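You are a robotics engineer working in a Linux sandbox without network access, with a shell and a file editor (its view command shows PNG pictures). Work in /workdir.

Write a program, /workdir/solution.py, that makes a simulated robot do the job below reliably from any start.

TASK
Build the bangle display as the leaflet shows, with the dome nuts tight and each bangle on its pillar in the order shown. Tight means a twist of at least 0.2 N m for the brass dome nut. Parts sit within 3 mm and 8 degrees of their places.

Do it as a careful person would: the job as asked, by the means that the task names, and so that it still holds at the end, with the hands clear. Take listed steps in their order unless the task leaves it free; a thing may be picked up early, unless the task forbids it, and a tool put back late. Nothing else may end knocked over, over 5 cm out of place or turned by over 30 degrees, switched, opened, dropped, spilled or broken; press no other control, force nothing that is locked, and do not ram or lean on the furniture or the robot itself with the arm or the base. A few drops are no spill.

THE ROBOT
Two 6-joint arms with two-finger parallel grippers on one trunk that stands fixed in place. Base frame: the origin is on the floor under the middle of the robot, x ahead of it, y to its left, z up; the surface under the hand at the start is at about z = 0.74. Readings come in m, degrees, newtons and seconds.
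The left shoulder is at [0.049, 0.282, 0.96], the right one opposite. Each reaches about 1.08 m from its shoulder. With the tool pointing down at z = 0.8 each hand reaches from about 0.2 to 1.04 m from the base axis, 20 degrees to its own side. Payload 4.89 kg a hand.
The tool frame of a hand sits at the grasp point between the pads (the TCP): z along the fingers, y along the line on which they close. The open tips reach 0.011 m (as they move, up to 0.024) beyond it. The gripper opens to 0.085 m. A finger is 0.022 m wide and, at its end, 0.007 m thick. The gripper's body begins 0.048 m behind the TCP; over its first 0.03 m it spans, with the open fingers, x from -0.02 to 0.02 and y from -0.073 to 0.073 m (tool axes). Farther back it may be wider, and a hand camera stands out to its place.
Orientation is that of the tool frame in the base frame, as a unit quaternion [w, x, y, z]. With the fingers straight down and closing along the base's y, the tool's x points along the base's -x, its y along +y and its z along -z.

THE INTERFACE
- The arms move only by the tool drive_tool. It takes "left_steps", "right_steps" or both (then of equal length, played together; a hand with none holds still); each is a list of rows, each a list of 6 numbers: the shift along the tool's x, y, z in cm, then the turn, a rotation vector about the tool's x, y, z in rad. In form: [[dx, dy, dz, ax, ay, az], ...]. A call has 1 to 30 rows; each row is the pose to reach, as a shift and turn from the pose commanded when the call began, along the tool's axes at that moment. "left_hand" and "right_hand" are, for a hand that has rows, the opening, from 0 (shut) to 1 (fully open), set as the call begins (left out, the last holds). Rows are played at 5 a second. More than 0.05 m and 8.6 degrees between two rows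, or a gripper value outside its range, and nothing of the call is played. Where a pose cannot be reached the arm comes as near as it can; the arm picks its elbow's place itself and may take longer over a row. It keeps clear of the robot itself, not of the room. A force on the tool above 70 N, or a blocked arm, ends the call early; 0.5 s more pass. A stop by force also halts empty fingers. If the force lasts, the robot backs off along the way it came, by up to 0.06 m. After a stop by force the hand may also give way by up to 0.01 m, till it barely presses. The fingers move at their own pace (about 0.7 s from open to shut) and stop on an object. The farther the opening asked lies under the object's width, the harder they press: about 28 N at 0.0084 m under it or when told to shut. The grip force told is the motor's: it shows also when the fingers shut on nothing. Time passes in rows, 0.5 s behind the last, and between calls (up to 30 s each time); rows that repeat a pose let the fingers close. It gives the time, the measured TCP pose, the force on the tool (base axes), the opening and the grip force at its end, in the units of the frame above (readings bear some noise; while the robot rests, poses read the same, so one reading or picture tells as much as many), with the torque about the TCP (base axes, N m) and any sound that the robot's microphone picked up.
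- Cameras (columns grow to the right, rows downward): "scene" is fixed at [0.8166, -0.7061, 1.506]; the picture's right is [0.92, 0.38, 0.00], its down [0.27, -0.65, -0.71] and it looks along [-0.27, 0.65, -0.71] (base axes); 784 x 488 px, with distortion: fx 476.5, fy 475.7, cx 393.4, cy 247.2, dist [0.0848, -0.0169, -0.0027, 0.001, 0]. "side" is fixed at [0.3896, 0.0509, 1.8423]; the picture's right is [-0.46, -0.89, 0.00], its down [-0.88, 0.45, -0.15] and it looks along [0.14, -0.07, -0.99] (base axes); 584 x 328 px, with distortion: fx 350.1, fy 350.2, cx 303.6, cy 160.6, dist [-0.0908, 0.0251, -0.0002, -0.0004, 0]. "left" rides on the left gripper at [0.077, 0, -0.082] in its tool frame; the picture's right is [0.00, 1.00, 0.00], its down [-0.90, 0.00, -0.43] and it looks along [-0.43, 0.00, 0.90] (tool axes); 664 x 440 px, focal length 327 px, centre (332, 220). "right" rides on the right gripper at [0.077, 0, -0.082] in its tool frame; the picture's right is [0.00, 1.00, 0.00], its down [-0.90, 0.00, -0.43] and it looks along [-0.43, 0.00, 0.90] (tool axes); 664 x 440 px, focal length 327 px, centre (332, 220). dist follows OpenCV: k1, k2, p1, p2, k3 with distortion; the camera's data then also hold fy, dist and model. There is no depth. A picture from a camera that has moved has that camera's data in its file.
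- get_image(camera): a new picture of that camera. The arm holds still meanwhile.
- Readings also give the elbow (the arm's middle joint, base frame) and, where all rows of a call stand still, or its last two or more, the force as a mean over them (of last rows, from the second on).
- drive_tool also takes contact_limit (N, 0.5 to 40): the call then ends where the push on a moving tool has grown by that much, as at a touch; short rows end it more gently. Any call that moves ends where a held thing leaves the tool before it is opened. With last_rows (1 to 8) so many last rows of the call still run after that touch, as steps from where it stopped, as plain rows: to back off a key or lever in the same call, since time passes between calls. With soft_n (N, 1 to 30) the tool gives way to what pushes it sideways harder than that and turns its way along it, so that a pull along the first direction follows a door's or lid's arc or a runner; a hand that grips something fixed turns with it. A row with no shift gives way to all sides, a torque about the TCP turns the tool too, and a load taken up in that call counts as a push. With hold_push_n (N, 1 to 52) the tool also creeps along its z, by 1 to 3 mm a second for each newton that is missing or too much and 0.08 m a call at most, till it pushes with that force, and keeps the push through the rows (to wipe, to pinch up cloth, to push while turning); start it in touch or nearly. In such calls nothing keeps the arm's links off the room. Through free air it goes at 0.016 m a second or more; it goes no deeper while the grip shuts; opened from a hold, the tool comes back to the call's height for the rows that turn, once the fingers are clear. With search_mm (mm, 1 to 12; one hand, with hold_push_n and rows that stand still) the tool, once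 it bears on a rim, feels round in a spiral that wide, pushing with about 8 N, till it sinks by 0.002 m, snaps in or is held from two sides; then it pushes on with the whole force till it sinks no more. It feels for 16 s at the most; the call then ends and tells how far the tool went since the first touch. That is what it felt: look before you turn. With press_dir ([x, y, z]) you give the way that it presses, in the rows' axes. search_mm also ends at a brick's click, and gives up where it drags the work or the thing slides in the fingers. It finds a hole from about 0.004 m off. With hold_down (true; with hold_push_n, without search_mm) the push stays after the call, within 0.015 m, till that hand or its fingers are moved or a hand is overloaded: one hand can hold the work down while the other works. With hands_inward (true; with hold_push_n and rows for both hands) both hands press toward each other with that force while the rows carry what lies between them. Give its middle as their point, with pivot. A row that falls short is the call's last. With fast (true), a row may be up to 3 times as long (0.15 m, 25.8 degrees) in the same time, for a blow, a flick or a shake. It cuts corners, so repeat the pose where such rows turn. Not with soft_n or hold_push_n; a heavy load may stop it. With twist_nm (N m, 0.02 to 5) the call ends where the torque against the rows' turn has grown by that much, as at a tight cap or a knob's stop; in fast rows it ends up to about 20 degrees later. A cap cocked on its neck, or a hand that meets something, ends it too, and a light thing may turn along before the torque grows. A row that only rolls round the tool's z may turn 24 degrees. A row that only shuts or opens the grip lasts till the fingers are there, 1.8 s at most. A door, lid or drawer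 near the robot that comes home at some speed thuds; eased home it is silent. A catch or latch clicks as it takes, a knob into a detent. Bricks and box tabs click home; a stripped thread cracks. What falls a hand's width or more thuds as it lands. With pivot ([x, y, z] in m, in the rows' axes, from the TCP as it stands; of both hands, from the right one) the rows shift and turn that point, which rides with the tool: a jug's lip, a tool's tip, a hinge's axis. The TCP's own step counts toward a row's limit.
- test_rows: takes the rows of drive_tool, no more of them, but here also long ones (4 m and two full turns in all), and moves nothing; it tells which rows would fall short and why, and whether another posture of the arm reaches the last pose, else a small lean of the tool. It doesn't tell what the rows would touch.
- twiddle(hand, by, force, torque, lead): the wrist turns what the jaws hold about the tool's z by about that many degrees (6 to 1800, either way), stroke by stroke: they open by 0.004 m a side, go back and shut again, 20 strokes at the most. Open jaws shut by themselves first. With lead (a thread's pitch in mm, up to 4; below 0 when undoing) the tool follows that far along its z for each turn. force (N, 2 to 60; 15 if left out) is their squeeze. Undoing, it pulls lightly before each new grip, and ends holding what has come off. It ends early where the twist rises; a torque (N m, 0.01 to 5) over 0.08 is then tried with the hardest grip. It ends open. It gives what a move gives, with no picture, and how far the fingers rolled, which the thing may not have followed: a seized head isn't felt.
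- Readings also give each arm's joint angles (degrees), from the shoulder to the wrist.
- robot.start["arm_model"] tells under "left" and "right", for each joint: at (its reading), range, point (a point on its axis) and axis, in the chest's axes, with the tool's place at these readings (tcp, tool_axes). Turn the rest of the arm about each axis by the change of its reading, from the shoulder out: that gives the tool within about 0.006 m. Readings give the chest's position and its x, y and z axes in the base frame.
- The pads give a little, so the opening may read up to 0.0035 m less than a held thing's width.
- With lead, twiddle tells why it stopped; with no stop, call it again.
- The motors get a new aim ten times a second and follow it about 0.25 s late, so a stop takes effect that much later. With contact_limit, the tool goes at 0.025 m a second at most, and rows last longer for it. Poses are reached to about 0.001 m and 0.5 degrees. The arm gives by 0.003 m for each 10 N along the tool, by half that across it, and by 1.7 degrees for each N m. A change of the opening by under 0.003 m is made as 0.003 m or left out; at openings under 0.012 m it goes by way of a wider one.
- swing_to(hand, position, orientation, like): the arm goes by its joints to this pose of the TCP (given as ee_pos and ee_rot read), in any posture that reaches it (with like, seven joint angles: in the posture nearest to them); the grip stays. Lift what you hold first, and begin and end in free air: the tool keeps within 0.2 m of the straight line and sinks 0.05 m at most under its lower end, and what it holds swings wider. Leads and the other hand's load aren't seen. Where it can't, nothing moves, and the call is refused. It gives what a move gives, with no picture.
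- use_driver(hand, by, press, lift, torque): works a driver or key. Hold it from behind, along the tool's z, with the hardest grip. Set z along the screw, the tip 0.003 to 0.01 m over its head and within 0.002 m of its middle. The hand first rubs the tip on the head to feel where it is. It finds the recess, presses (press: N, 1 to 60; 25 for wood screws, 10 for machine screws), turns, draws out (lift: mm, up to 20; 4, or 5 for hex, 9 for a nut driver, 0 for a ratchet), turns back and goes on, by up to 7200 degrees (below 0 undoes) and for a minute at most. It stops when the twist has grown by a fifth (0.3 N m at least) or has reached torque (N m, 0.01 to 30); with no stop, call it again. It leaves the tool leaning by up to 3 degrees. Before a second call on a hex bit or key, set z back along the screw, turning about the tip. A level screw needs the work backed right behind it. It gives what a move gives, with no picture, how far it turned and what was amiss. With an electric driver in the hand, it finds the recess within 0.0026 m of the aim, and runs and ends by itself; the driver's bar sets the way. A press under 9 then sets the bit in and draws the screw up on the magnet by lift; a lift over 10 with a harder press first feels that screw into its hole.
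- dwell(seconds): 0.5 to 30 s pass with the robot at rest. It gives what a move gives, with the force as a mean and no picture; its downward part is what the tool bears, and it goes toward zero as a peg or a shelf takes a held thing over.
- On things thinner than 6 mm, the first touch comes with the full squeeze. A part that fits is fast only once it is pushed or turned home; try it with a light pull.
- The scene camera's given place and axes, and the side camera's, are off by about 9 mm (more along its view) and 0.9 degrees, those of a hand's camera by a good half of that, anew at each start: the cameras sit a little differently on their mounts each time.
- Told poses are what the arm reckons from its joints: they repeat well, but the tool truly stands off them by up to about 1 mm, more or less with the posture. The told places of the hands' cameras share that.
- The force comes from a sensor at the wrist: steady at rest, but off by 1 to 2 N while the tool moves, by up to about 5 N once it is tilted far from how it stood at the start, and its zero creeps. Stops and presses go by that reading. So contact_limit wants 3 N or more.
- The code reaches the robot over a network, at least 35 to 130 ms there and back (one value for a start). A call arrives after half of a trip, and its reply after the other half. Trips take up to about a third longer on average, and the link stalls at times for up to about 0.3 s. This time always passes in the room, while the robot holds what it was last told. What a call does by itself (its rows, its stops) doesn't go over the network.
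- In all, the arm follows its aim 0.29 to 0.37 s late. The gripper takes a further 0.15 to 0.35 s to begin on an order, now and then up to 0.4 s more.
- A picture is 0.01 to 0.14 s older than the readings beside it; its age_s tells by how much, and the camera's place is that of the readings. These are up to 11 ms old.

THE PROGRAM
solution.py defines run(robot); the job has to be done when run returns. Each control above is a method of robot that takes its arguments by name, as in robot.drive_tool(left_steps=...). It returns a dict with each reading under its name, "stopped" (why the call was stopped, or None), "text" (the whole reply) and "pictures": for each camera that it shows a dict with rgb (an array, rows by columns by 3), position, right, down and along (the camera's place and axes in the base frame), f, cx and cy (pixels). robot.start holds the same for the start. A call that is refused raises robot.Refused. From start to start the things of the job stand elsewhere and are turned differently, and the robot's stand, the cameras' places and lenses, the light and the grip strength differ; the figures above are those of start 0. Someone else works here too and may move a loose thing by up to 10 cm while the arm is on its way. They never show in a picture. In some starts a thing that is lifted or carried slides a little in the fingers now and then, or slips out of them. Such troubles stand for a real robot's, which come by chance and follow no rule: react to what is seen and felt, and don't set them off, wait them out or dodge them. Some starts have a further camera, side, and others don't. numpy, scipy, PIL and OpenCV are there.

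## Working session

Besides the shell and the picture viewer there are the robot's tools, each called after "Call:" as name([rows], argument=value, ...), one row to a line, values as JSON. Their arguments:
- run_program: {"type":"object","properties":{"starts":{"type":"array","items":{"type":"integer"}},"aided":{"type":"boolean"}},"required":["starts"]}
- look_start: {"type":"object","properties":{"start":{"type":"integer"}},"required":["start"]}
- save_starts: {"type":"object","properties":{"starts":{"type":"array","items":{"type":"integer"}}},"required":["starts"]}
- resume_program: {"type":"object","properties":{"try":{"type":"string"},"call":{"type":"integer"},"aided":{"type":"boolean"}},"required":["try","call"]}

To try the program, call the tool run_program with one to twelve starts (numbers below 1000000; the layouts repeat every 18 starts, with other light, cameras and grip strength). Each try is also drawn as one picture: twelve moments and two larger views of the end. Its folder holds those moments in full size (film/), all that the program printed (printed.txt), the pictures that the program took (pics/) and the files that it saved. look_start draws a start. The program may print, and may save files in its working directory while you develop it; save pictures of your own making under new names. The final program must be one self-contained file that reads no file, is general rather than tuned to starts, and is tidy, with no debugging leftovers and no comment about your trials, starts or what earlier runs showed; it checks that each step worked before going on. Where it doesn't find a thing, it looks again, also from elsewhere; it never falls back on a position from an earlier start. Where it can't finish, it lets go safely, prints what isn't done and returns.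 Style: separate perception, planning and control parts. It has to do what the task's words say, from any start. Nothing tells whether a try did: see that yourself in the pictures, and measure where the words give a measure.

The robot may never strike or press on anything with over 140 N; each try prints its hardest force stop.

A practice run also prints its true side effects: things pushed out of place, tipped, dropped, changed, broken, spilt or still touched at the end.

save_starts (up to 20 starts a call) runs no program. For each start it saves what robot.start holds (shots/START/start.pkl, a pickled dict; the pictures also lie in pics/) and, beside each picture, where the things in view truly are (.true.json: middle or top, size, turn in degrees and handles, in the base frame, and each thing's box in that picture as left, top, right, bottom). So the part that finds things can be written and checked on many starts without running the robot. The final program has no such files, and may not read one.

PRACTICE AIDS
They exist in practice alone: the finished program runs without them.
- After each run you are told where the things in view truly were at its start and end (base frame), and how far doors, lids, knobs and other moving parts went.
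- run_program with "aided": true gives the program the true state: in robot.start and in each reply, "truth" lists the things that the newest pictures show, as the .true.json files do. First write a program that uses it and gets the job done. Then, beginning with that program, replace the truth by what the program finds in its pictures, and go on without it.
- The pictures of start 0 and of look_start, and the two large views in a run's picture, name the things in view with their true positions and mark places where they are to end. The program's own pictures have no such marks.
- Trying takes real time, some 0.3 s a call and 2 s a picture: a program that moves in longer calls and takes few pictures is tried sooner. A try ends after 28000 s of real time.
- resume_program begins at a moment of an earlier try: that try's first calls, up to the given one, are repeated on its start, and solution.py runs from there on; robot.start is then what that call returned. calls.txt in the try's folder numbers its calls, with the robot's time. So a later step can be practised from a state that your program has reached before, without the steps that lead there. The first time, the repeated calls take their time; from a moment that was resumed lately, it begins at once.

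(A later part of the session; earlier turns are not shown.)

```bash
cd /workdir && cat runs/016_start0/trace.txt | cut -c1-170 | head -250
```

```text
   3    6.6 cand base [([620.0, 18.0], 0.88)]
   3    6.6   fit base sup 0.81/259 d [-0.69  0.78 -0.   -0.45] [620.8  18.6 740.  -93.4]
   3    6.6   fit base sup 0.78/263 d [ 0.81 -0.86 -0.   -0.44] [620.9  18.8 740.   86.6]
  21   43.0   creep False [-0.3  0.4  0.1] z 800.3 F [ 0.3 -0.2  0.3]
  23   45.7   creep True [ 0.   0.1 12.5] z 786.7 F [ 0.1 -0.3  0.1]
  24   46.8   rest F [-0.1 -0.2  0.2] Tz 0.0
  25   49.1 cal 0.98 [  2.29  -1.23 -10.56  -0.42   0.28   0.1   -0.59  -0.38  -0.02] datum -0.5
  44   92.0   creep False [-0.3 -0.1 -0. ] z 800.2 F [ 0.2 -0.1  0.2]
  46   94.7   creep True [ 0.  -0.1 11.3] z 785.5 F [ 0.  -0.5  0.3]
  47   95.8   rest F [ 0.1 -0.2  0.1] Tz 0.0
  48   98.1 cal 0.96 [ 0.26 -1.   -4.14  0.54  0.4  -0.23  0.08 -1.91  0.12] datum 0.7
  48   98.1 stock True 18
  48   98.1 === mount pillar None [-100.  -16.   22.    0.]
  48   98.1 plan right [ 827.3 -170.8  779.1   52.5    0.     0. ] [610.6 120.  801.1  49.    0.    0. ] 7.9 clutter 
  50  114.0 cand pillar [([826.3, -169.8], 0.65)]
  50  114.0   fit pillar sup 0.85/134 d [1.18 0.4  0.   0.  ] [ 827.4 -169.4  740.     0. ]
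  50  114.0 plan right [ 827.4 -169.4  779.1   52.5    0.     0. ] [610.6 120.  801.1  49.    0.    0. ] 6.6 clutter 0
  52  121.2   creep False [ 0.2 -0.1 -0.8] z 778.3 F [ 0.2 -0.2  0.2]
  53  121.2   fit pillar sup 0.77/239 d [ 0.17 -0.01  0.    0.  ] [ 827.6 -169.4  740.     0. ]
  54  123.3   fingers 41.0 49.2 F [-0.2 -0.1  0.2]
  56  128.6   inhand sup 0.81/169 [-0.4  -0.3  -1.53  0.08 -0.47  0.01]
  56  128.6   fit base sup 0.92/326 d [-0.27  0.2  -0.    0.15] [620.7  19.5 740.  -93.3]
  58  130.3   inhand sup 0.83/172 [-0.15 -0.01  0.19 -0.01  0.17  0.  ]
  58  130.3   fit base sup 0.90/355 d [ 0.08 -0.05  0.    0.03] [620.6  19.4 740.  -93.3]
  63  136.9   centre [-0.25 -0.16 -0.33]
  64  138.6   creep False [ 0.9  0.5 -0.9] z 869.1 F [ 0.3  0.  -0.5]
  65  142.8   creep False [ 0.4  0.8 -0.5] z 804.5 F [ 0.   0.  -0.4]
  66  144.4   creep True [0.3 0.3 3.6] z 800.6 F [-0.1 -0.1  0.5]
  67  145.7   fingers 66.0 66.5 F [0.  0.2 0.1]
  69  147.4   fit pillar sup 0.84/134 d [ 0.82 -1.07  1.72 -0.  ] [609.3 119.4 763.7 -93.3]
  69  147.4 seated True
  69  147.4 === mount pillar None [  0. -16.  22.   0.]
  69  147.4 plan right [ 485.1 -192.9  779.1   52.5    0.     0. ] [604.7  20.4 801.1  49.2   0.    0. ] 7.0 clutter 
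  71  152.5 cand pillar [([486.1, -191.9], 0.65)]
  71  152.5   fit pillar sup 0.85/133 d [ 0.04 -0.27  0.   -0.  ] [ 486.1 -192.1  740.    -0. ]
  71  152.5 plan right [ 486.1 -192.1  779.1   52.5    0.     0. ] [604.7  20.4 801.1  49.2   0.    0. ] 6.0 clutter 20
  73  160.5   creep False [-0.   0.2 -0.2] z 778.9 F [0.  0.2 0.4]
  74  160.5   fit pillar sup 0.82/242 d [-0.08 -0.01  0.    0.  ] [ 486.1 -192.2  740.    -0. ]
  75  162.2   fingers 41.0 48.5 F [0.  0.2 0.6]
  77  166.3   inhand sup 0.82/171 [-0.64 -0.34 -0.8  -0.05 -0.41 -0.  ]
  77  166.3   fit base sup 0.93/315 d [-0.1  -0.35  0.   -0.03] [620.3  19.6 740.  -93.3]
  79  167.9   inhand sup 0.84/170 [ 0.2   0.01 -0.27 -0.   -0.25 -0.02]
  79  167.9   fit base sup 0.94/341 d [0.04 0.28 0.   0.02] [620.6  19.5 740.  -93.3]
  83  173.3   centre [-0.03  0.31 -0.3 ]
  84  175.0   creep False [-0.5  0.3  0.2] z 870.2 F [ 0.1  0.2 -0.6]
  85  179.1   creep False [0.2 0.4 0.3] z 805.3 F [ 0.2 -0.1 -0.3]
  86  181.3   creep True [-0.3  0.2  3.7] z 800.7 F [0.2 0.5 0.3]
  87  182.8   fingers 66.0 65.5 F [0.  0.2 0.4]
  89  184.5   fit pillar sup 0.82/134 d [ 0.54 -0.62  2.05 -0.  ] [603.9  19.9 764.1 -93.3]
  89  184.5 seated True
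  89  184.5 === mount pillar None [100. -16.  22.   0.]
  89  184.5 plan right [ 592.7 -232.5  779.1   52.5    0.     0. ] [598.8 -79.4 801.1  49.2   0.    0. ] 7.0 clutter 
  91  189.2 cand pillar [([591.7, -231.5], 0.62)]
  91  189.2   fit pillar sup 0.88/133 d [ 1.59 -0.    0.    0.  ] [ 593.3 -231.5  740.     0. ]
  91  189.2 plan right [ 593.3 -231.5  779.1   52.5    0.     0. ] [598.8 -79.4 801.1  49.2   0.    0. ] 5.9 clutter 0
  93  197.2   creep False [-1.   0.1 -0.1] z 779.0 F [0.3 0.4 0.2]
  94  197.2   fit pillar sup 0.78/240 d [ 0.2   0.08  0.   -0.  ] [ 593.5 -231.4  740.    -0. ]
  95  198.8   fingers 41.0 48.5 F [0.5 0.  0.2]
  97  202.5   inhand sup 0.84/168 [ 0.33 -0.3  -2.14  0.16 -1.49 -0.02]
  97  202.5   fit base sup 0.97/195 d [-0.75 -0.09  0.    0.04] [620.5  20.3 740.  -93.3]
  99  204.2   inhand sup 0.85/168 [-0.08 -0.01  0.13  0.01  0.09 -0.02]
  99  204.2   fit base sup 0.96/195 d [ 0.35 -0.03 -0.   -0.03] [620.5  19.9 740.  -93.3]
 100  205.7   centre [ 0.25 -0.19 -0.45]
 101  207.4   creep False [ 0.2 -0.1  0.1] z 869.3 F [-0.1  0.  -0.5]
 102  211.5   creep False [ 0.4 -0.2 -0.3] z 803.9 F [ 0.   0.  -0.5]
 103  212.8   creep True [-0.  -0.   5.5] z 801.7 F [ 0.2 -0.1 -0.1]
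 104  214.1   fingers 66.0 65.5 F [ 0.1  0.2 -0.1]
 106  215.8   fit pillar sup 0.85/133 d [ 1.06 -0.35  1.97  0.  ] [598.3 -80.  764.  -93.3]
 106  215.8 seated True
 106  215.8 === mount dome nut None [-100.  -16.   91.    0.]
 106  215.8 plan right [468.5  46.6 766.9  75.    0.    0. ] [610.2 120.7 857.9  71.7   0.    0. ] 6.0 clutter 
 108  220.3 cand dome nut [([468.7, 46.8], 0.68), ([510.7, -9.2], 0.55)]
 108  220.3   fit dome nut sup 0.92/49 d [ 0.05  0.08 -0.    0.  ] [468.7  46.9 740.    0. ]
 108  220.3 plan right [468.7  46.9 766.9  45.    0.    0. ] [610.2 120.7 857.9  41.7   0.    0. ] 5.2 clutter 85
 110  223.5 cand dome nut [([468.9, 47.1], 0.69), ([510.9, -8.9], 0.58)]
 110  223.5   fit dome nut sup 0.94/49 d [-0.46 -0.42 -0.   -0.  ] [468.5  46.6 740.   -0. ]
 110  223.5 plan right [468.5  46.6 766.9  45.    0.    0. ] [610.2 120.7 857.9  41.7   0.    0. ] 5.0 clutter 74
 112  230.7   creep False [ 0.3  0.  -0.7] z 766.2 F [0.3 0.2 0.4]
 113  230.7   fit dome nut sup 0.84/83 d [ 0.58  0.19 -0.   -0.  ] [469.   46.8 740.   -0. ]
 114  232.4   fingers 18.6 27.6 F [0.1 0.3 0.4]
 115  234.1 !! stopped in row 6 (right hand): the held thing left the tool; the commanded pose is now the measured one []
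 116  234.1 !! search dome nut [475.1  50.6 740.    0. ]
 121  248.7 cand dome nut [([511.3, -9.2], 0.56), ([463.3, -17.2], 0.53), ([457.3, 44.8], 0.51)]
 121  248.7   fit dome nut sup 0.91/55 d [ 0.95  0.41 -0.   -0.  ] [458.3  45.2 740.   -0. ]
 121  248.7 found [458.3  45.2 740.   -0. ]
 121  248.7 plan left [458.3  45.2 766.9  67.5   0.    0. ] [610.2 120.7 857.9  64.2   0.    0. ] 5.0 clutter 
 123  251.9 cand dome nut [([458.5, 45.4], 0.68), ([462.5, -18.6], 0.5)]
 123  251.9   fit dome nut sup 0.94/47 d [-0.36 -0.33 -0.   -0.  ] [458.1  45.1 740.   -0. ]
 123  251.9 plan left [458.1  45.1 766.9   7.5   0.    0. ] [610.2 120.7 857.9   4.2   0.    0. ] 6.1 clutter 109
 125  257.6 cand dome nut [([458.3, 45.3], 0.67), ([462.3, -18.7], 0.52)]
 125  257.6   fit dome nut sup 1.00/47 d [ 0.19  0.03 -0.   -0.  ] [458.5  45.3 740.   -0. ]
 125  257.6 plan left [458.5  45.3 766.9 -45.    0.    0. ] [610.2 120.7 857.9 -48.3   0.    0. ] 5.2 clutter 100
 127  262.8 cand dome nut [([458.7, 45.5], 0.67), ([508.7, -4.5], 0.47)]
 127  262.8   fit dome nut sup 0.91/47 d [-0.24 -0.27 -0.   -0.  ] [458.5  45.2 740.   -0. ]
 127  262.8 plan left [458.5  45.2 766.9 -30.    0.    0. ] [610.2 120.7 857.9 -33.3   0.    0. ] 5.6 clutter 106
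 129  270.3   creep False [-0.4 -0.3  0.5] z 767.4 F [-0.2  0.1  0.1]
 130  270.3   fit dome nut sup 0.12/77 d [-0.07  0.12  0.    0.  ] [458.4  45.4 740.   -0. ]
 131  272.1 plan left [458.5  45.2 766.9 -52.5   0.    0. ] [610.2 120.7 857.9 -55.8   0.    0. ] 4.9 clutter 
 133  274.7 cand dome nut [([462.7, -12.6], 0.57), ([508.7, -4.6], 0.46)]
 133  274.7 !! search dome nut [458.5  45.2 740.   -0. ]
 137  283.0 cand dome nut [([498.7, 135.4], 0.57), ([512.7, -8.6], 0.57), ([462.7, -18.6], 0.54)]
 137  283.0   fit dome nut sup 0.98/52 d [ 0.91  0.16  0.   -0.  ] [499.6 135.6 740.   -0. ]
 137  283.0 found [499.6 135.6 740.   -0. ]
 137  283.0 plan right [499.6 135.6 766.9  -0.    0.    0. ] [610.2 120.7 857.9  -3.3   0.    0. ] 5.9 clutter 
 140  294.1 cand dome nut [([499.8, 135.8], 0.67)]
 140  294.1   fit dome nut sup 0.98/49 d [-0.28 -0.47 -0.   -0.  ] [499.5 135.3 740.   -0. ]
 140  294.1 plan right [499.5 135.3 766.9  -0.    0.    0. ] [610.2 120.7 857.9  -3.3   0.    0. ] 4.9 clutter 0
 142  301.1   creep False [ 0.6  0.3 -0.2] z 766.7 F [-0.2  0.3  0.4]
 143  301.1   fit dome nut sup 0.86/83 d [-0.03  0.18 -0.    0.  ] [499.4 135.5 740.    0. ]
 144  302.6   fingers 18.6 28.1 F [0.  0.2 0.5]
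 146  306.1   inhand sup 0.88/50 [-0.39 -0.33 -0.14  0.02 -0.   -0.  ]
 146  306.1   fit base sup 0.92/329 d [ 0.83 -0.11 -0.    0.  ] [620.3  19.1 740.  -93.3]
 148  307.8   inhand sup 0.98/50 [ 0.06 -0.   -0.16  0.01 -0.17  0.  ]
 148  307.8   fit base sup 0.89/326 d [-0.15  0.09 -0.    0.01] [620.4  19.2 740.  -93.3]
 154  315.8   centre [-0.18  0.12  0.12]
 155  317.5   creep False [ 0.   0.2 -0.4] z 858.2 F [ 0.5  2.2 -1.3]
 156  319.1   creep True [0.  0.2 3.6] z 858.2 F [0.1 0.8 0.5]
 157  320.4   fingers 41.0 41.3 F [-0.1  0.2  0.1]
 159  322.1   fit dome nut sup 0.96/48 d [ 0.33 -0.84 -1.93 -0.  ] [609.3 119.7 829.1 -93.3]
 159  322.1 seated True
 159  322.1 === mount dome nut None [  0. -16.  91.   0.]
 159  322.1 plan left [512.4  -9.1 766.9   0.    0.    0. ] [604.4  20.1 857.9  -3.3   0.    0. ] 5.8 clutter 
 162  333.6 cand dome nut [([512.6, -8.9], 0.67), ([462.6, -18.9], 0.62)]
 162  333.6   fit dome nut sup 0.89/47 d [-0.14 -0.18 -0.   -0.  ] [512.5  -9.1 740.   -0. ]
 162  333.6 plan left [512.5  -9.1 766.9  -0.    0.    0. ] [604.4  20.1 857.9  -3.3   0.    0. ] 4.8 clutter 0
 164  341.3   creep False [ 0.4 -0.2 -0.2] z 766.7 F [ 0.2 -0.5  0. ]
 165  341.3   fit dome nut sup 0.87/78 d [ 0.49  0.22 -0.   -0.  ] [513.   -8.9 740.   -0. ]
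 166  342.7   fingers 18.6 27.6 F [ 0.  -0.1 -0.1]
 168  346.2   inhand sup 0.96/45 [-0.18  0.19  0.99 -0.   -0.1   0.  ]
 168  346.2   fit base sup 0.81/549 d [-0.17 -0.9   0.    0.22] [619.5  19.5 740.  -93.1]
 170  347.9   inhand sup 0.98/44 [ 0.06 -0.03 -0.05  0.   -0.07  0.  ]
 170  347.9   fit base sup 0.79/563 d [ 0.19 -0.27  0.   -0.02] [619.2  19.3 740.  -93.1]
 171  349.4   centre [-0.18  0.17  0.48]
 172  351.1   creep False [0.7 0.2 0.3] z 859.7 F [ 1.2 -1.9 -0.9]
 173  352.4   creep False [0.4 0.1 3.1] z 858.5 F [-1.2  0.1  4.1]
 174  354.3   fingers 41.0 40.8 F [ 0.1 -0.1 -0.2]
 177  357.5   fit dome nut sup 0.81/47 d [-0.2   0.39 -1.71 -0.  ] [603.7  20.3 829.3 -93.1]
 177  357.5 seated True
 177  357.5 === mount dome nut None [100. -16.  91.   0.]
 177  357.5 plan right [463.1 -18.2 766.9  -0.    0.    0. ] [597.9 -79.7 857.9  -3.1   0.    0. ] 5.8 clutter 
 180  368.2 cand dome nut [([463.3, -18.0], 0.68)]
 180  368.2   fit dome nut sup 0.96/48 d [-0.04 -0.52 -0.    0.  ] [463.3 -18.5 740.    0. ]
 180  368.2 plan right [463.3 -18.5 766.9   0.    0.    0. ] [597.9 -79.7 857.9  -3.1   0.    0. ] 4.8 clutter 100
 182  376.0   creep False [-0.7  0.2  0.6] z 767.5 F [0.  0.1 0. ]
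 183  376.0   fit dome nut sup 0.89/82 d [ 0.37  0.18 -0.   -0.  ] [463.7 -18.3 740.   -0. ]
 184  377.6   fingers 18.6 27.1 F [ 0.2 -0.1  0. ]
 186  381.3   inhand sup 0.91/46 [-1.97 -0.33  0.11  0.01 -0.26  0.  ]
 186  381.3   fit base sup 0.84/455 d [-0.52 -0.26  0.    0.05] [619.   19.8 740.  -93. ]
 188  383.0   inhand sup 1.00/47 [-0.35  0.03  0.47 -0.01 -0.09  0.  ]
 188  383.0   fit base sup 0.80/458 d [ 0.04 -0.05  0.   -0.01] [619.   19.8 740.  -93. ]
 189  384.5   centre [-0.23 -0.01 -0.26]
 190  385.9   creep True [-0.3  0.3  5.6] z 865.4 F [0.3 0.5 0.5]
 192  387.4   inhand sup 1.00/47 [ 0.08  0.   -0.07 -0.01 -0.17  0.  ]
 192  387.4   fit base sup 0.80/454 d [-0.   -0.05  0.   -0.02] [618.9  19.8 740.  -93.1]
 193  388.9   centre [-0.31  0.09 -0.39]
 194  390.5   creep True [-0.7  0.4  5.6] z 865.2 F [0.1 0.2 0.5]
 196  392.0   inhand sup 1.00/47 [-0.08 -0.01  0.06 -0.   -0.19 -0.  ]
 196  392.0   fit base sup 0.80/454 d [ 0.02 -0.    0.    0.  ] [618.9  19.8 740.  -93.1]
 198  394.8   centre [-0.01  0.1  -0.05]
 199  396.4   creep True [-0.5  0.1  5.7] z 865.1 F [ 0.  -0.1 -0.1]
 205  404.4   centre [ 0.09 -0.3   0.25]
 206  406.5   creep True [-0.5 -0.3 -0.2] z 858.8 F [ 0.  -0.1  0.2]
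 207  407.8   fingers 41.0 40.3 F [0.3 0.  0. ]
 209  409.5   fit dome nut sup 0.96/48 d [ 0.58  0.08 -1.02  0.  ] [597.7 -79.8 830.  -93.1]
 209  409.5 seated True
 209  409.5 === tighten [-100.  -16.   91.    0.]
 211  420.2   creep True [-0.5  0.   7.8] z 787.7 F [-0.3  0.2  0.8]
 212  422.5 steady right [ 646.7 -122.9  787.4  120.1   -1.6    9.7] [-4.8 -0.9 16.2]
 214  428.8   fit dome nut sup 0.87/60 d [ 0.62 -0.18 -0.    0.  ] [608.  119.9 831.  -93.1]
 215  431.9   creep False [0.8 0.3 0.3] z 858.2 F [-0.1 -0.1  0.2]
 216  432.8   roll False [608.3 120.3 857.7 143.6  -0.1  -0.2] F [-0.3 -0.2 -0.1] Tz 0.02
 217  434.7   fingers 19.6 28.1 F [-2.  -1.6 -0.2]
 218  438.4   roll False [ 607.9  119.3  856.7 -176.4    0.     0. ] F [-2.5 -0.9 -0.3] Tz 0.03
 219  439.7   fingers 37.0 37.2 F [-0.4  0.   0. ]
 220  443.2   roll False [608.5 119.8 856.4 143.8  -0.   -0.1] F [-0.2 -0.1 -0.4] Tz 0.02
 221  445.1   fingers 19.6 27.6 F [-2.2 -1.9  1.7]
 222  448.6   roll False [ 607.6  119.3  855.9 -176.3    0.2    0. ] F [-2.  -1.4  1.9] Tz 0.04
 223  449.7   fingers 37.0 36.7 F [ 0.1  0.1 -0.3]
 224  453.2   roll False [607.8 120.1 855.6 143.7  -0.2   0.2] F [ 0.  -0.2 -0.2] Tz 0.0
 225  454.5   fingers 19.6 27.1 F [-2.5 -1.   1.7]
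 226  458.4   roll False [ 608.   119.2  854.7 -176.7   -0.1   -0. ] F [-2.3 -1.3  2.1] Tz 0.05
 227  459.7   fingers 37.0 36.7 F [ 0.   0.1 -0.2]
 228  463.2   roll False [607.8 119.7 854.4 143.7   0.    0.1] F [ 0.3 -0.2 -0.3] Tz 0.0
 229  465.3   fingers 19.6 28.1 F [-2.4 -1.2  1.4]
 230  468.8   roll False [ 607.7  119.2  853.5 -176.4    0.2   -0.1] F [-2.1 -1.7  2.5] Tz 0.03
 231  470.1   fingers 37.0 37.2 F [-0.1 -0.5 -0.1]
 232  473.6   roll False [608.  119.2 853.3 144.    0.    0.1] F [ 0.4 -0.1 -0.4] Tz -0.01
 233  475.1   fingers 19.6 27.6 F [ 2.4 -3.5  0.8]
 234  479.8   roll False [ 608.3  119.2  852.8 -176.2    0.     0. ] F [ 1.7 -0.5  2.2] Tz 0.03
 235  481.1   fingers 37.0 36.7 F [ 0.  -0.1  0. ]
 236  484.6   roll False [608.5 119.5 852.4 143.9  -0.1   0. ] F [ 0.   0.  -0.1] Tz -0.01
 237  486.1   fingers 19.6 27.1 F [-2.4 -1.6 -0.3]
 238  489.6   roll False [ 608.1  119.3  850.7 -176.4    0.     0. ] F [-1.9 -2.3 -0.4] Tz 0.03
 239  490.9   fingers 37.0 36.7 F [ 0.3  0.2 -0.3]
 240  494.4   roll False [608.1 119.8 851.1 143.6  -0.    0.3] F [ 0.  -0.1 -0.3] Tz 0.0
 241  496.4   fingers 19.6 28.1 F [-2.2 -1.1 -0.4]
 242  499.6   roll True [608.2 120.1 850.2 -95.7  -0.2   0. ] F [ 2.1  1.8 -0.3] Tz -0.02
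 243  500.9   fingers 37.0 37.2 F [-0.1 -0.2  0. ]
 244  503.0   roll False [608.2 118.7 850.7  43.8   0.2   0.1] F [ 0.1  0.3 -0.3] Tz 0.0
 245  504.1   rest F [ 0.  -0.1 -0.4] Tz 0.0
 246  505.4   fingers 0.0 27.1 F [-0.1  0.3 -0.3]
 247  506.5   roll False [607.5 118.9 851.1  40.7   0.3   0.1] F [ 1.6 -0.1  2.6] Tz 0.07
 248  507.6   roll False [607.4 118.9 851.1  38.1   0.5   0. ] F [ 0.8 -0.2  3.3] Tz 0.23
 249  508.7   roll False [607.4 118.9 851.   35.3   0.2   0.1] F [0.  2.3 2.5] Tz 0.37
 250  510.0   fingers 37.0 37.7 F [-0.1 -0.2 -0.2]
 250  510.0 twist 0.37
 254  519.7 === tighten [  0. -16.  91.   0.]
 256  525.9   creep True [ 0.6 -0.1 11.4] z 788.4 F [-0.1 -0.3  1.6]
 257  528.2 steady right [ 646.5 -131.2  788.1  120.     1.5   30.2] [-4.  -0.3 15.6]
 259  534.4   fit dome nut sup 0.88/60 d [ 0.66 -0.8  -0.   -0.  ] [602.1  20.  831.  -93.1]
 260  537.2   creep False [-0.5 -0.6 -0.5] z 857.4 F [-0.2 -0.4  0.3]
 261  538.1   roll False [601.5  19.4 857.4 134.8   0.1   0.1] F [-0.2 -0.3  0.3] Tz 0.01
 262  540.0   fingers 19.6 27.6 F [-0.6  2.1  0.2]
 263  543.5   roll False [ 601.4   19.5  856.6 -185.2   -0.1    0. ] F [-2.1 -1.4  0.1] Tz 0.04
 264  544.8   fingers 37.0 37.2 F [0.1 0.  0. ]
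 265  548.3   roll False [601.3  19.5 856.6 134.9   0.2  -0.2] F [-0.1 -0.5 -0.5] Tz 0.0
 266  550.5   fingers 19.6 28.1 F [ 1.8 -0.6 -0.1]
 267  554.4   roll False [ 602.1   19.4  855.2 -184.9    0.1   -0. ] F [ 1.9 -0.3  0. ] Tz 0.03
 268  555.9   fingers 37.0 37.2 F [0.1 0.1 0.3]
 269  559.4   roll False [601.2  19.4 855.1 135.   -0.1  -0.1] F [-0.1  0.  -0.4] Tz 0.0
 270  560.7   fingers 19.6 27.1 F [ 0.6 -0.3  1.5]
 271  565.0   roll False [ 601.5   19.5  854.3 -185.     0.1   -0.1] F [1.7 0.  2.4] Tz 0.04
 272  566.3   fingers 37.0 36.7 F [ 0.1 -0.5 -0.1]
 273  569.8   roll False [601.5  19.7 854.5 135.2   0.    0. ] F [ 0.1 -0.1 -0.1] Tz 0.0
 274  571.1   fingers 19.6 27.6 F [ 1.1 -0.2  0.1]
 275  575.0   roll False [ 601.7   19.4  852.8 -185.2    0.1   -0. ] F [ 1.7 -0.1 -0.1] Tz 0.03
 276  576.3   fingers 37.0 37.2 F [ 0.3  0.4 -0.2]
 277  579.8   roll False [601.4  19.6 852.8 135.    0.1  -0. ] F [0.  0.  0.3] Tz 0.0
 278  581.7   fingers 19.6 28.1 F [-0.7  3.3  2.2]
 279  586.0   roll False [ 601.3   19.6  852.3 -185.     0.     0. ] F [-1.7 -1.5  2.2] Tz 0.03
 280  587.3   fingers 37.0 37.2 F [-0.1 -0.4  0.1]
 281  590.8   roll False [602.4  19.4 852.  135.1  -0.1   0. ] F [-0.1 -0.1 -0.2] Tz 0.0
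 282  592.1   fingers 19.6 27.1 F [ 1.3 -0.1 -0.1]
 283  596.6   roll False [ 602.    19.5  851.1 -185.    -0.    -0.1] F [ 2.4 -1.   0.3] Tz 0.03
 284  597.9   fingers 37.0 36.7 F [ 0.  -0.2  0.2]
 285  601.4   roll False [602.   19.7 850.8 135.    0.1   0.1] F [-0.4  0.  -0.4] Tz 0.0
 286  602.7   fingers 19.6 27.6 F [1.3 0.  0.1]
 287  606.2   roll True [ 601.9   19.1  850.1 -110.1    0.     0.2] F [ 1.  -1.5  0.3] Tz -0.03
 288  607.5   fingers 37.0 36.7 F [-0.2 -0.3 -0.3]
 289  609.6   roll False [601.9  20.2 851.1  35.4   0.1   0.1] F [ 0.3 -0.2 -0.1] Tz 0.0
 290  610.7   rest F [ 0.5 -0.3 -0.1] Tz 0.0
 291  612.0   fingers 0.0 27.1 F [ 1.8 -2.5  0. ]
 292  613.1   roll False [602.2  19.6 850.4  32.4   0.1  -0.1] F [ 3.2 -3.4 -0.2] Tz 0.02
 293  614.2   roll False [602.2  19.5 850.4  29.4   0.2   0.1] F [ 3.1 -3.8 -0.2] Tz 0.04
 294  615.3   roll False [602.2  19.5 850.4  26.2   0.2   0.1] F [ 3.2 -3.9 -0.3] Tz 0.05
 295  616.4   roll False [602.2  19.5 850.4  23.4   0.3   0.1] F [ 3.5 -4.  -0.4] Tz 0.17
 296  617.5   roll False [602.2  19.6 850.4  20.9   0.2  -0.2] F [ 3.8 -4.3 -0.2] Tz 0.29
 297  618.7   roll False [602.2  19.5 850.4  17.9   0.3   0.1] F [ 2.9 -3.8 -0.3] Tz 0.45
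 298  620.4   fingers 37.0 37.7 F [ 0.1 -0.2 -0.3]
 298  620.4 twist 0.45
```

```bash
cd /workdir && cat runs/016_start0/trace.txt | cut -c1-170 | sed -n '300,600p' | grep -v "cand\|roll" 
```

```text
 354  768.7   creep False [-0.5  0.5 -0.2] z 758.2 F [-0.2 -0.4  0.1]
 355  768.7   fit bangle sup 0.83/242 d [ 0.16 -0.03  0.   -0.  ] [ 718.7  373.2  740.  -134. ]
 356  770.1   fingers 59.0 66.7 F [-0.2 -0.4  0. ]
 358  775.1   inhand sup 0.84/201 [ 1.68  0.28 -0.96  0.05  0.07 -0.  ]
 358  775.1   clasp -4.0
 358  775.1   fit base sup 0.85/531 d [ 0.67 -1.    0.   -0.56] [617.9  19.1 740.  -93.6]
 360  776.8   inhand sup 0.84/201 [ 0.11  0.05 -0.14  0.13  0.11 -0.01]
 360  776.8   clasp 0.0
 360  776.8   fit base sup 0.81/573 d [-0.18  0.04  0.   -0.02] [617.9  19.3 740.  -93.6]
 361  778.3   centre [-0.22  0.07  0.17]
 362  780.0   creep False [ 0.1 -0.6  0.2] z 857.2 F [ 0.  -0.1  0. ]
 363  783.1   creep False [ 0.   0.3 -0.2] z 808.8 F [-0.2 -0.1  0.2]
 364  784.6   creep False [ 0.5 -0.4  0.2] z 801.2 F [ 0.1 -0.3  0. ]
 365  785.9   fingers 82.0 82.1 F [-0.1 -0.2  0.2]
 367  787.6   fit bangle sup 0.62/171 d [-0.89 -1.26 -1.54  0.  ] [609.7 120.8 760.5 151.4]
 367  787.6 seated True
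 367  787.6 === mount bangle brown [   0.  -16.   22. -115.]
 367  787.6 plan right [ 530.6 -335.2  758.4    5.5    0.     0. ] [601.9  20.3 805.4 -81.1   0.    0. ] 6.4 clutter 
 370  797.2   fit bangle sup 0.82/184 d [-0.    0.26  0.   -0.  ] [ 530.6 -334.9  740.    -0. ]
 370  797.2   clasp -122.0
 370  797.2 plan right [ 530.6 -334.9  758.4    5.5    0.     0. ] [601.9  20.3 805.4 -81.1   0.    0. ] 5.4 clutter 0
 372  804.9   creep False [ 0.6  0.3 -0. ] z 758.4 F [ 0.  -0.1  0.9]
 373  804.9   fit bangle sup 0.68/251 d [-0.03  0.31  0.   -0.  ] [ 530.9 -335.1  740.  -122. ]
 374  807.1   fingers 59.0 67.7 F [ 0.3 -0.2  0.8]
 376  812.3   inhand sup 0.89/209 [ 0.31 -0.43 -1.09 -0.05  0.32  0.01]
 376  812.3   clasp 0.0
 376  812.3   fit base sup 0.90/532 d [ 0.4  -0.55  0.    0.13] [617.3  19.  740.  -93.5]
 378  814.0   inhand sup 0.86/209 [ 0.02 -0.03 -0.02 -0.03 -0.    0.  ]
 378  814.0   clasp 0.0
 378  814.0   fit base sup 0.87/561 d [-0.3   0.22  0.    0.03] [617.6  19.2 740.  -93.5]
 379  815.5   centre [-0.15 -0.15 -0.42]
 380  817.2   creep False [0.  0.2 0.6] z 857.7 F [ 0.2 -0.1  0. ]
 381  820.4   creep False [0.4 0.2 0.6] z 809.7 F [0.3 0.  0.2]
 382  822.1   creep False [ 0.2 -0.   0.1] z 801.2 F [0.4 0.2 0.3]
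 383  823.4   fingers 82.0 82.1 F [0.1 0.  0.6]
 385  825.1   fit bangle sup 0.61/174 d [-0.73  1.75 -0.66  0.  ] [601.4  18.3 761.4 151.5]
 385  825.1 seated True
 385  825.1 === mount bangle blue [ 100.  -16.   22. -115.]
 385  825.1 plan left [576.6 261.  758.4   2.    0.    0. ] [595.5 -79.6 805.4 -58.5   0.    0. ] 6.2 clutter 
 388  835.5   fit bangle sup 0.84/180 d [0.21 0.25 0.   0.  ] [576.8 261.2 740.    0. ]
 388  835.5   clasp -150.0
 388  835.5 plan left [576.8 261.2 758.4   0.    0.    0. ] [595.5 -79.6 805.4 -58.5   0.    0. ] 5.2 clutter 0
 390  842.5   creep False [0.5 0.3 0.4] z 758.8 F [ 0.3 -0.2  0.3]
 391  842.5   fit bangle sup 0.76/241 d [0.14 0.07 0.   0.  ] [ 576.7  261.1  740.  -150. ]
 392  844.2   fingers 59.0 67.2 F [0.2 0.  0.3]
 394  848.7   inhand sup 0.85/201 [ 1.17  0.22 -0.57  0.01  0.06 -0.  ]
 394  848.7   clasp 4.0
 394  848.7   fit base sup 0.93/589 d [-0.13  0.54  0.   -0.16] [618.1  19.3 740.  -93.6]
 396  850.4   inhand sup 0.88/201 [-0.01  0.05 -0.03  0.1   0.1   0.  ]
 396  850.4   clasp 0.0
 396  850.4   fit base sup 0.95/573 d [ 0.02 -0.01  0.    0.01] [618.1  19.3 740.  -93.6]
 398  852.2   inhand sup 0.84/201 [ 0.09 -0.04 -0.07 -0.05  0.01 -0.  ]
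 398  852.2   clasp 0.0
 398  852.2   fit base sup 0.94/592 d [ 0.09  0.17  0.   -0.04] [618.3  19.2 740.  -93.7]
 398  852.2   centre [-0.24  0.05  0.94]
 399  854.1   creep False [ 0.3 -0.1  0.3] z 858.2 F [0.1 0.1 0.2]
 400  857.4   creep False [ 0.4 -0.5  0. ] z 809.9 F [0.1 0.2 0.4]
 401  859.1   creep False [0.  0.3 0.3] z 802.2 F [-0.1  0.1  0. ]
 402  860.4   fingers 82.0 82.1 F [-0.1  0.2  0. ]
 404  862.1   fit bangle sup 0.63/172 d [-0.03 -0.52  0.75  0.  ] [596.2 -79.1 762.8 151.3]
 404  862.1 seated True
 404  862.1 === mount bangle tan [-100.  -16.   33.  -90.]
 404  862.1 plan right [ 710.8 -264.7  758.4  -18.     0.     0. ] [608.7 120.  805.5 -33.7   0.    0. ] 6.2 clutter 
 407  873.3   fit bangle sup 0.77/183 d [ 0.16  0.07  0.   -0.  ] [ 710.9 -264.7  740.    -0. ]
 407  873.3   clasp -170.0
 407  873.3 plan right [ 710.9 -264.7  758.4  -20.     0.     0. ] [608.7 120.  805.5 -33.7   0.    0. ] 5.1 clutter 0
 409  880.9   creep False [-0.3 -0.2 -1.2] z 757.2 F [ 0.3 -0.3  0.6]
 410  880.9   fit bangle sup 0.68/251 d [-0.1  -0.33  0.   -0.  ] [ 711.  -264.3  740.  -170. ]
 411  883.0   fingers 59.0 67.2 F [ 0.1 -0.3  0.5]
 413  888.3   inhand sup 0.81/208 [ 0.12 -0.43 -2.5  -0.05  0.56 -0.  ]
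 413  888.3   clasp 2.0
 413  888.3   fit base sup 0.90/398 d [-0.42 -0.39  0.    0.19] [617.9  19.7 740.  -93.5]
 415  890.1   inhand sup 0.86/209 [-0.04 -0.    0.11  0.06 -0.19  0.  ]
 415  890.1   clasp 0.0
 415  890.1   fit base sup 0.92/401 d [ 0.37 -0.12  0.   -0.  ] [617.8  19.3 740.  -93.5]
 418  894.2   centre [0.28 0.17 0.26]
 419  895.9   creep False [0.4 0.3 0.3] z 855.9 F [0.3 0.  0.1]
 420  899.0   creep False [0. 0. 0.] z 807.6 F [ 0.1  0.  -0.2]
 421  900.7   creep False [-0.1  0.1  0.3] z 799.9 F [0.4 0.2 0.1]
 422  902.0   fingers 82.0 82.3 F [0.4 0.  0.1]
 424  903.7   fit bangle sup 0.55/177 d [-0.65  1.07 -5.16  0.  ] [608.5 119.  767.9 176.5]
 424  903.7 seated True
 424  903.7 === mount bangle pink [  0. -16.  33. -90.]
 424  903.7 plan left [755.1 259.8 758.4  19.5   0.    0. ] [601.8  20.3 805.5 -56.    0.    0. ] 6.4 clutter 
 427  915.3   fit bangle sup 0.85/180 d [0.44 0.2  0.   0.  ] [755.5 260.  740.    0. ]
 427  915.3   clasp -108.0
 427  915.3 plan left [755.5 260.  758.4  19.5   0.    0. ] [601.8  20.3 805.5 -56.    0.    0. ] 5.2 clutter 0
 429  923.0   creep False [-0.3 -0.2  0.3] z 758.7 F [0.  0.1 0.3]
 430  923.0   fit bangle sup 0.65/240 d [-0.64  0.32  0.    0.  ] [ 756.   260.5  740.  -108. ]
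 432  925.9   fingers 59.0 67.2 F [0. 0. 0.]
 434  930.9   inhand sup 0.86/203 [ 1.99  0.14 -0.85  0.03  0.06 -0.01]
 434  930.9   clasp 0.0
 434  930.9   fit base sup 0.90/642 d [-0.01  0.37  0.   -0.2 ] [618.1  19.3 740.  -93.7]
 436  932.6   inhand sup 0.87/203 [-0.08  0.06  0.07  0.19 -0.15 -0.01]
 436  932.6   clasp 0.0
 436  932.6   fit base sup 0.89/691 d [-0.27 -0.05  0.    0.01] [618.1  19.5 740.  -93.7]
 436  932.6   centre [ 0.1  -0.12  0.95]
 437  934.6   creep False [ 0.   0.1 -0.6] z 857.0 F [0.1 0.  0.2]
 438  937.7   creep False [ 0.1  0.1 -0.2] z 809.4 F [-0.5  0.  -0.2]
 439  939.2   creep False [ 0.1  0.1 -0.4] z 801.2 F [ 0.1 -0.1 -0.1]
 440  940.5   fingers 82.0 82.3 F [ 0.3 -0.2 -0.1]
 442  942.2   fit bangle sup 0.65/176 d [-0.51  0.54  0.61 -0.  ] [602.6  20.  773.6 176.3]
 442  942.2 seated True
 442  942.2 === mount bangle green [100. -16.  33. -90.]
 442  942.2 plan left [445.  397.5 758.4 -52.    0.    0. ] [595.7 -79.2 805.5 -33.7   0.    0. ] 6.1 clutter 
 444  947.6   fit bangle sup 0.90/180 d [ 0.19 -0.21  0.   -0.  ] [445.2 397.3 740.   -0. ]
 444  947.6   clasp 158.0
 444  947.6 plan left [445.2 397.3 758.4 -52.    0.    0. ] [595.7 -79.2 805.5 -33.7   0.    0. ] 8.0 clutter 249
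 446  955.6   creep False [ 0.8  0.4 -0.2] z 758.2 F [ 0.3 -0.4  0.5]
 447  955.6   fit bangle sup 0.79/241 d [ 0.11 -0.37  0.    0.  ] [445.2 397.7 740.  158. ]
 448  957.9   fingers 59.0 67.2 F [ 0.2 -0.2  0.5]
 450  963.2   inhand sup 0.85/202 [ 0.9   0.13 -0.59 -0.07  0.11 -0.  ]
 450  963.2   clasp 0.0
 450  963.2   fit base sup 0.94/567 d [0.01 0.05 0.   0.03] [618.2  19.5 740.  -93.6]
 452  965.0   inhand sup 0.81/202 [ 0.04  0.01 -0.04  0.06  0.14 -0.  ]
 452  965.0   clasp 0.0
 452  965.0   fit base sup 0.89/598 d [-0.02 -0.13  0.   -0.03] [618.   19.6 740.  -93.7]
 459  974.5   centre [ 0.08  0.31 -0.01]
 460  976.2   creep False [ 0.9  0.4 -0.7] z 857.3 F [ 0.3 -0.4 -0.1]
 461  979.5   creep False [1.2 0.3 0.1] z 810.1 F [ 0.5 -0.3 -0.2]
 462  981.2   creep False [-0.2  0.2 -0.7] z 801.3 F [-0.1 -0.3  0.3]
 463  982.5   fingers 82.0 82.3 F [ 0.2 -0.2  0.5]
 465  984.2   fit bangle sup 0.55/176 d [ 0.07  0.71  0.32 -0.  ] [595.6 -79.9 773.3 176.3]
 465  984.2 seated True
 465  984.2 === mount bangle red [-100.  -16.   44.  -65.]
 465  984.2 plan right [426.9 157.1 758.4  11.5   0.    0. ] [608.5 120.4 805.5 -31.2   0.    0. ] 6.2 clutter 
 468  996.8   fit bangle sup 0.86/183 d [ 0.12 -0.19  0.   -0.  ] [427.  156.9 740.   -0. ]
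 468  996.8   clasp -114.0
 468  996.8 plan right [427.  156.9 758.4  13.5   0.    0. ] [608.5 120.4 805.5 -31.2   0.    0. ] 8.2 clutter 192
 470 1005.2   creep False [-0.5  0.1  0.3] z 758.7 F [ 0.  -0.1  0.5]
 471 1005.2   fit bangle sup 0.78/250 d [ 0.04 -0.14  0.   -0.  ] [ 426.9  156.9  740.  -114. ]
 472 1007.3   fingers 59.0 67.7 F [0.1 0.1 0.6]
 474 1011.5   inhand sup 0.86/210 [-0.47 -0.45 -1.25  0.01  0.09  0.  ]
 474 1011.5   clasp -2.0
 474 1011.5   fit base sup 0.93/441 d [ 0.5  -0.06  0.    0.19] [617.9  19.1 740.  -93.5]
 476 1013.2   inhand sup 0.87/210 [-0.07  0.03  0.14  0.12 -0.12  0.01]
 476 1013.2   clasp 0.0
 476 1013.2   fit base sup 0.94/428 d [-0.16 -0.    0.   -0.02] [618.   19.2 740.  -93.5]
 479 1017.4   centre [ 0.2  -0.15  0.38]
 480 1019.1   creep False [-0.9 -0.1 -0.8] z 856.4 F [ 0.4 -0.2  0. ]
 481 1022.4   creep False [-0.8  0.1 -0.6] z 808.6 F [ 0.1 -0.1  0.2]
 482 1023.9   creep False [-0.6  0.1  1.6] z 802.8 F [-0.2 -1.   3.7]
 483 1025.2   fingers 82.0 82.8 F [ 0.1 -0.1  0.3]
 485 1026.9   fit bangle sup 0.61/184 d [ 0.33  0.05  0.36 -0.  ] [ 607.8  119.8  784.4 -158.5]
 485 1026.9 seated True
 485 1026.9 === mount bangle silver [  0. -16.  44. -65.]
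 485 1026.9 plan left [578.9 381.9 758.4  30.5   0.    0. ] [ 602.    20.2  805.5 -136.     0.     0. ] 6.9 clutter 
 488 1037.4   fit bangle sup 0.87/179 d [ 0.1  0.5  0.  -0. ] [579.  382.4 740.   -0. ]
 488 1037.4   clasp 6.0
 488 1037.4 plan left [579.  382.4 758.4  58.5   0.    0. ] [ 602.    20.2  805.5 -106.     0.     0. ] 6.0 clutter 93
 490 1040.6   fit bangle sup 0.89/180 d [-0.26  0.    0.    0.  ] [578.8 382.4 740.    0. ]
 490 1040.6   clasp 6.0
 490 1040.6 plan left [578.8 382.4 758.4  58.5   0.    0. ] [ 602.    20.2  805.5 -106.     0.     0. ] 5.9 clutter 90
 492 1047.7   creep False [-0.1 -0.1  0.5] z 758.9 F [ 0.1 -0.2  0. ]
 493 1047.7   fit bangle sup 0.78/241 d [-0.04 -0.38  0.    0.  ] [578.8 382.1 740.    6. ]
 494 1049.7   fingers 59.0 67.7 F [ 0.  -0.1 -0.2]
 497 1057.6   inhand sup 0.85/202 [ 0.82  0.27  1.32  0.27 -0.52 -0.  ]
 497 1057.6   clasp -2.0
 497 1057.6   fit base sup 0.82/590 d [ 0.41  0.23  0.   -0.09] [618.2  18.8 740.  -93.6]
 499 1059.3   inhand sup 0.88/201 [-0.09  0.06  0.14  0.18  0.02  0.  ]
 499 1059.3   clasp 0.0
 499 1059.3   fit base sup 0.89/596 d [-0.15  0.07  0.   -0.03] [618.2  18.9 740.  -93.6]
 500 1061.0   centre [ 0.07  0.28 -0.29]
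 501 1062.7   creep False [-0.3  0.2  0.3] z 860.3 F [ 0.6 -0.2  0.4]
 502 1066.0   creep False [-0.2  0.1  0.3] z 812.3 F [-0.1  0.  -0.2]
 503 1067.7   creep False [-0.3  0.2 -0.3] z 803.7 F [ 0.4 -0.3  0. ]
 504 1069.0   fingers 82.0 82.1 F [ 0.4 -0.5  0.2]
 506 1070.7   fit bangle sup 0.54/179 d [ 0.35  1.67 -0.46 -0.  ] [ 602.5   18.3  783.6 -158.6]
 506 1070.7 seated True
 506 1070.7 === mount bangle purple [100. -16.  44. -65.]
 506 1070.7 plan right [ 637.6 -370.3  758.4   51.5    0.     0. ] [596.  -79.8 805.5 -31.1   0.    0. ] 6.5 clutter 
 509 1080.8   fit bangle sup 0.86/183 d [ 0.17  0.64  0.   -0.  ] [ 637.8 -369.7  740.    -0. ]
 509 1080.8   clasp -74.0
 509 1080.8 plan right [ 637.8 -369.7  758.4   53.5    0.     0. ] [596.  -79.8 805.5 -31.1   0.    0. ] 5.2 clutter 15
 511 1087.8   creep False [ 0.5  0.2 -0. ] z 758.4 F [ 0.3 -0.2  0.1]
 512 1087.8   fit bangle sup 0.84/251 d [-0.07  0.33  0.    0.  ] [ 638.1 -369.5  740.   -74. ]
 513 1089.9   fingers 59.0 67.7 F [0.1 0.1 0.2]
 515 1095.0   inhand sup 0.92/210 [ 0.52 -0.4  -1.42 -0.2   0.17  0.  ]
 515 1095.0   clasp 0.0
 515 1095.0   fit base sup 0.92/574 d [-0.51 -0.72  0.    0.12] [617.5  19.5 740.  -93.5]
 517 1096.8   inhand sup 0.93/210 [ 0.02 -0.03 -0.   -0.06  0.04  0.01]
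 517 1096.8   clasp 0.0
 517 1096.8   fit base sup 0.89/627 d [ 0.21  0.43  0.   -0.02] [618.   19.3 740.  -93.5]
 523 1105.0   centre [ 0.24  0.12 -0.12]
 524 1106.7   creep False [ 0.1 -0.2  0.3] z 857.1 F [ 0.4 -0.3  0.3]
 525 1110.0   creep False [ 0.1 -0.1  0.6] z 809.4 F [0.3 0.  0. ]
 526 1111.7   creep False [-0.  -0.2  1.6] z 802.4 F [-0.1 -0.9  4.7]
 527 1113.4   fingers 82.0 82.3 F [0.2 0.1 0.3]
 529 1115.1   fit bangle sup 0.71/184 d [ 0.95 -0.33  1.21 -0.  ] [ 594.9  -79.6  785.2 -158.5]
 529 1115.1 seated True
 529 1115.1 === mount post None [-50.  46.   8.   0.]
 529 1115.1 plan right [ 752.2 -108.7  880.    60.     0.     0. ] [666.9  66.4 882.   56.5   0.    0. ] 5.7 clutter 
 531 1119.9   fit post sup 0.94/64 d [-0.45 -0.24 -0.    0.  ] [ 752.8 -107.9  746.     0. ]
 531 1119.9   fit post sup 0.51/72 d [-1.88 -4.89  0.    0.  ] [767.3 -86.6 746.    0. ]
 531 1119.9 plan right [ 752.8 -107.9  880.    60.     0.     0. ] [666.9  66.4 882.   56.5   0.    0. ] 4.1 clutter 0
 533 1126.9   creep False [ 0.4  0.1 -0.6] z 879.4 F [ 0.1 -0.4  0. ]
 534 1126.9   fit post sup 0.91/151 d [ 0.05 -0.   -0.    0.  ] [ 752.8 -107.9  746.     0. ]
 535 1128.6   fingers 5.0 13.7 F [0.4 0.1 0.3]
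 537 1132.5   inhand sup 0.94/93 [-0.88 -0.3  -0.43 -0.02  0.03  0.  ]
 537 1132.5   fit base sup 0.95/492 d [-0.31  0.16 -0.   -0.03] [618.1  19.6 740.  -93.5]
 539 1134.3   inhand sup 0.88/93 [-0.24 -0.03  0.2  -0.04  0.13 -0.  ]
 539 1134.3   fit base sup 0.93/534 d [-0.08 -0.28  0.    0.01] [617.9  19.7 740.  -93.5]
 543 1139.9   centre [ 0.05 -0.21  0.64]
 544 1141.6   creep False [-0.3 -0.4  0.3] z 889.4 F [ 0.7 -0.3 -0.2]
 545 1142.5   creep False [-0.1 -0.3  0.3] z 886.4 F [ 0.3 -0.1  0. ]
 546 1144.2   creep False [ 0.1 -0.1  3.7] z 881.8 F [-0.2 -0.4  6. ]
 547 1145.9   fingers 30.0 29.5 F [ 0.1 -0.1  0.1]
 550 1149.1   fit post sup 0.91/64 d [-0.38  0.36 -1.56  0.  ] [667.2  67.1 746.5 -93.5]
 550 1149.1 seated True
 550 1149.1 === mount post None [50. 46.  8.  0.]
 550 1149.1 plan right [ 735.5 -159.8  880.    52.5    0.     0. ] [660.7 -33.1 882.   49.    0.    0. ] 5.1 clutter 
 552 1152.4   fit post sup 0.98/63 d [-0.29 -0.71 -0.   -0.  ] [ 736.2 -159.6  746.    -0. ]
 552 1152.4   fit post sup 0.30/69 d [-3.46 -7.54 -0.   -0.  ] [ 751.  -142.4  746.    -0. ]
 552 1152.4 plan right [ 736.2 -159.6  880.    52.5    0.     0. ] [660.7 -33.1 882.   49.    0.    0. ] 4.0 clutter 0
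 554 1159.5   creep False [ 0.4  0.1 -0.5] z 879.5 F [0.4 0.  0.2]
 555 1159.5   fit post sup 0.91/151 d [-0.2  -0.02 -0.   -0.  ] [ 736.  -159.6  746.    -0. ]
 556 1161.1   fingers 5.0 13.9 F [ 0.3 -0.3  0.2]
 558 1164.8   inhand sup 0.96/90 [-0.93 -0.43 -0.83 -0.36  0.26  0.  ]
 558 1164.8   fit base sup 0.92/722 d [-0.02  0.34  0.    0.03] [618.2  19.7 740.  -93.5]
 560 1166.7   inhand sup 0.92/91 [-0.23 -0.02  0.2  -0.01  0.12 -0.  ]
 560 1166.7   fit base sup 0.87/746 d [-0.08  0.03  0.   -0.03] [618.2  19.7 740.  -93.5]
 562 1169.5   centre [ 0.12 -0.02  0.45]
 563 1171.3   creep False [ 0.4  0.  -0.4] z 889.3 F [ 0.2 -0.2  0. ]
 564 1172.2   creep False [ 0.5  0.  -0.7] z 886.0 F [ 0.2 -0.3  0.2]
 565 1173.9   creep False [0.7 0.3 2.5] z 881.2 F [-0.1 -0.7  6.3]
 566 1175.6   fingers 30.0 29.5 F [ 0.2 -0.5  0.5]
 569 1178.8   fit post sup 0.92/64 d [ 0.13  0.33 -1.26 -0.  ] [661.4 -33.1 746.8 -93.5]
 569 1178.8 seated True
 569 1178.8 === mount header sign None [  0.  46. 157.   0.]
 569 1178.8 plan left [777.3  73.6 780.4 -48.5   0.    0. ] [664.2  16.9 937.4 -93.5   0.    0. ] 5.6 clutter 
 572 1189.6   fit header sign sup 0.99/192 d [ 0.03  0.34 -0.   -0.54] [777.1  73.3 740.  -48.5]
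 572 1189.6 plan left [777.1  73.3 780.4 -48.5   0.    0. ] [664.2  16.9 937.4 -93.5   0.    0. ] 4.2 clutter 1
 574 1196.8   creep False [-0.4 -0.4  0. ] z 780.4 F [0.3 0.1 0.3]
 575 1196.8   fit header sign sup 0.98/261 d [ 0.13  0.16 -0.   -0.02] [777.3  73.3 740.  -48.6]
 576 1198.5   fingers 9.0 18.0 F [-0.6  0.3  2. ]
 578 1203.0   inhand sup 0.96/149 [-0.66  0.28 -0.7   0.06 -1.47 -0.05]
 578 1203.0   fit base sup 0.94/341 d [ 0.66 -0.07  0.   -0.03] [618.1  19.1 740.  -93.5]
 580 1204.8   inhand sup 0.94/134 [ 0.01  0.02 -0.17  0.01 -0.01 -0.01]
 580 1204.8   fit base sup 0.94/330 d [-0.09 -0.02  0.   -0.05] [618.1  19.2 740.  -93.6]
 581 1206.4   centre [-0.14  0.01  0.25]
 582 1208.1   creep False [-0.1  0.3  2.1] z 946.5 F [ 0.2 -0.2  3.2]
 583 1209.0   creep False [0.5 0.1 2.9] z 944.3 F [ 0.1 -0.4  4.8]
 584 1210.3   creep True [ 0.5  0.1 11.2] z 944.6 F [ 0.2 -0.4  0.8]
 586 1211.8   inhand sup 0.82/147 [-0.14 -0.02  1.33 -0.01 -6.09  0.07]
 586 1211.8   fit base sup 0.95/331 d [-0.23 -0.02  0.   -0.01] [618.1  19.4 740.  -93.6]
 588 1213.6   inhand sup 0.95/141 [ 2.67  0.02  0.11  0.01 -0.28 -0.04]
 588 1213.6   fit base sup 0.98/349 d [ 0.2  -0.04  0.    0.  ] [618.1  19.2 740.  -93.6]
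 590 1215.4   inhand sup 0.95/146 [-0.01  0.01 -0.13  0.   -0.06  0.  ]
 590 1215.4   fit base sup 0.95/311 d [-0.27  0.1   0.    0.  ] [618.2  19.5 740.  -93.6]
 597 1224.8   centre [ 0.52 -0.06 -0.47]
 598 1226.5   creep False [-0.3  0.1 -0.7] z 945.6 F [ 0.2 -0.8 -0.9]
 599 1227.4   creep False [-0.3  0.2 -0.3] z 943.0 F [ 0.  -0.8 -0.5]
 600 1229.1   creep False [-0.6  0.4  1.7] z 937.0 F [ 0.2 -0.8  4.2]
 601 1230.9   fingers 34.0 34.3 F [ 0.1 -0.2 -0.1]
 603 1232.6   fit header sign sup 0.91/195 d [-0.4   0.11 -0.21  0.06] [664.2  17.  896.8 -93.5]
 603 1232.6 seated True
```

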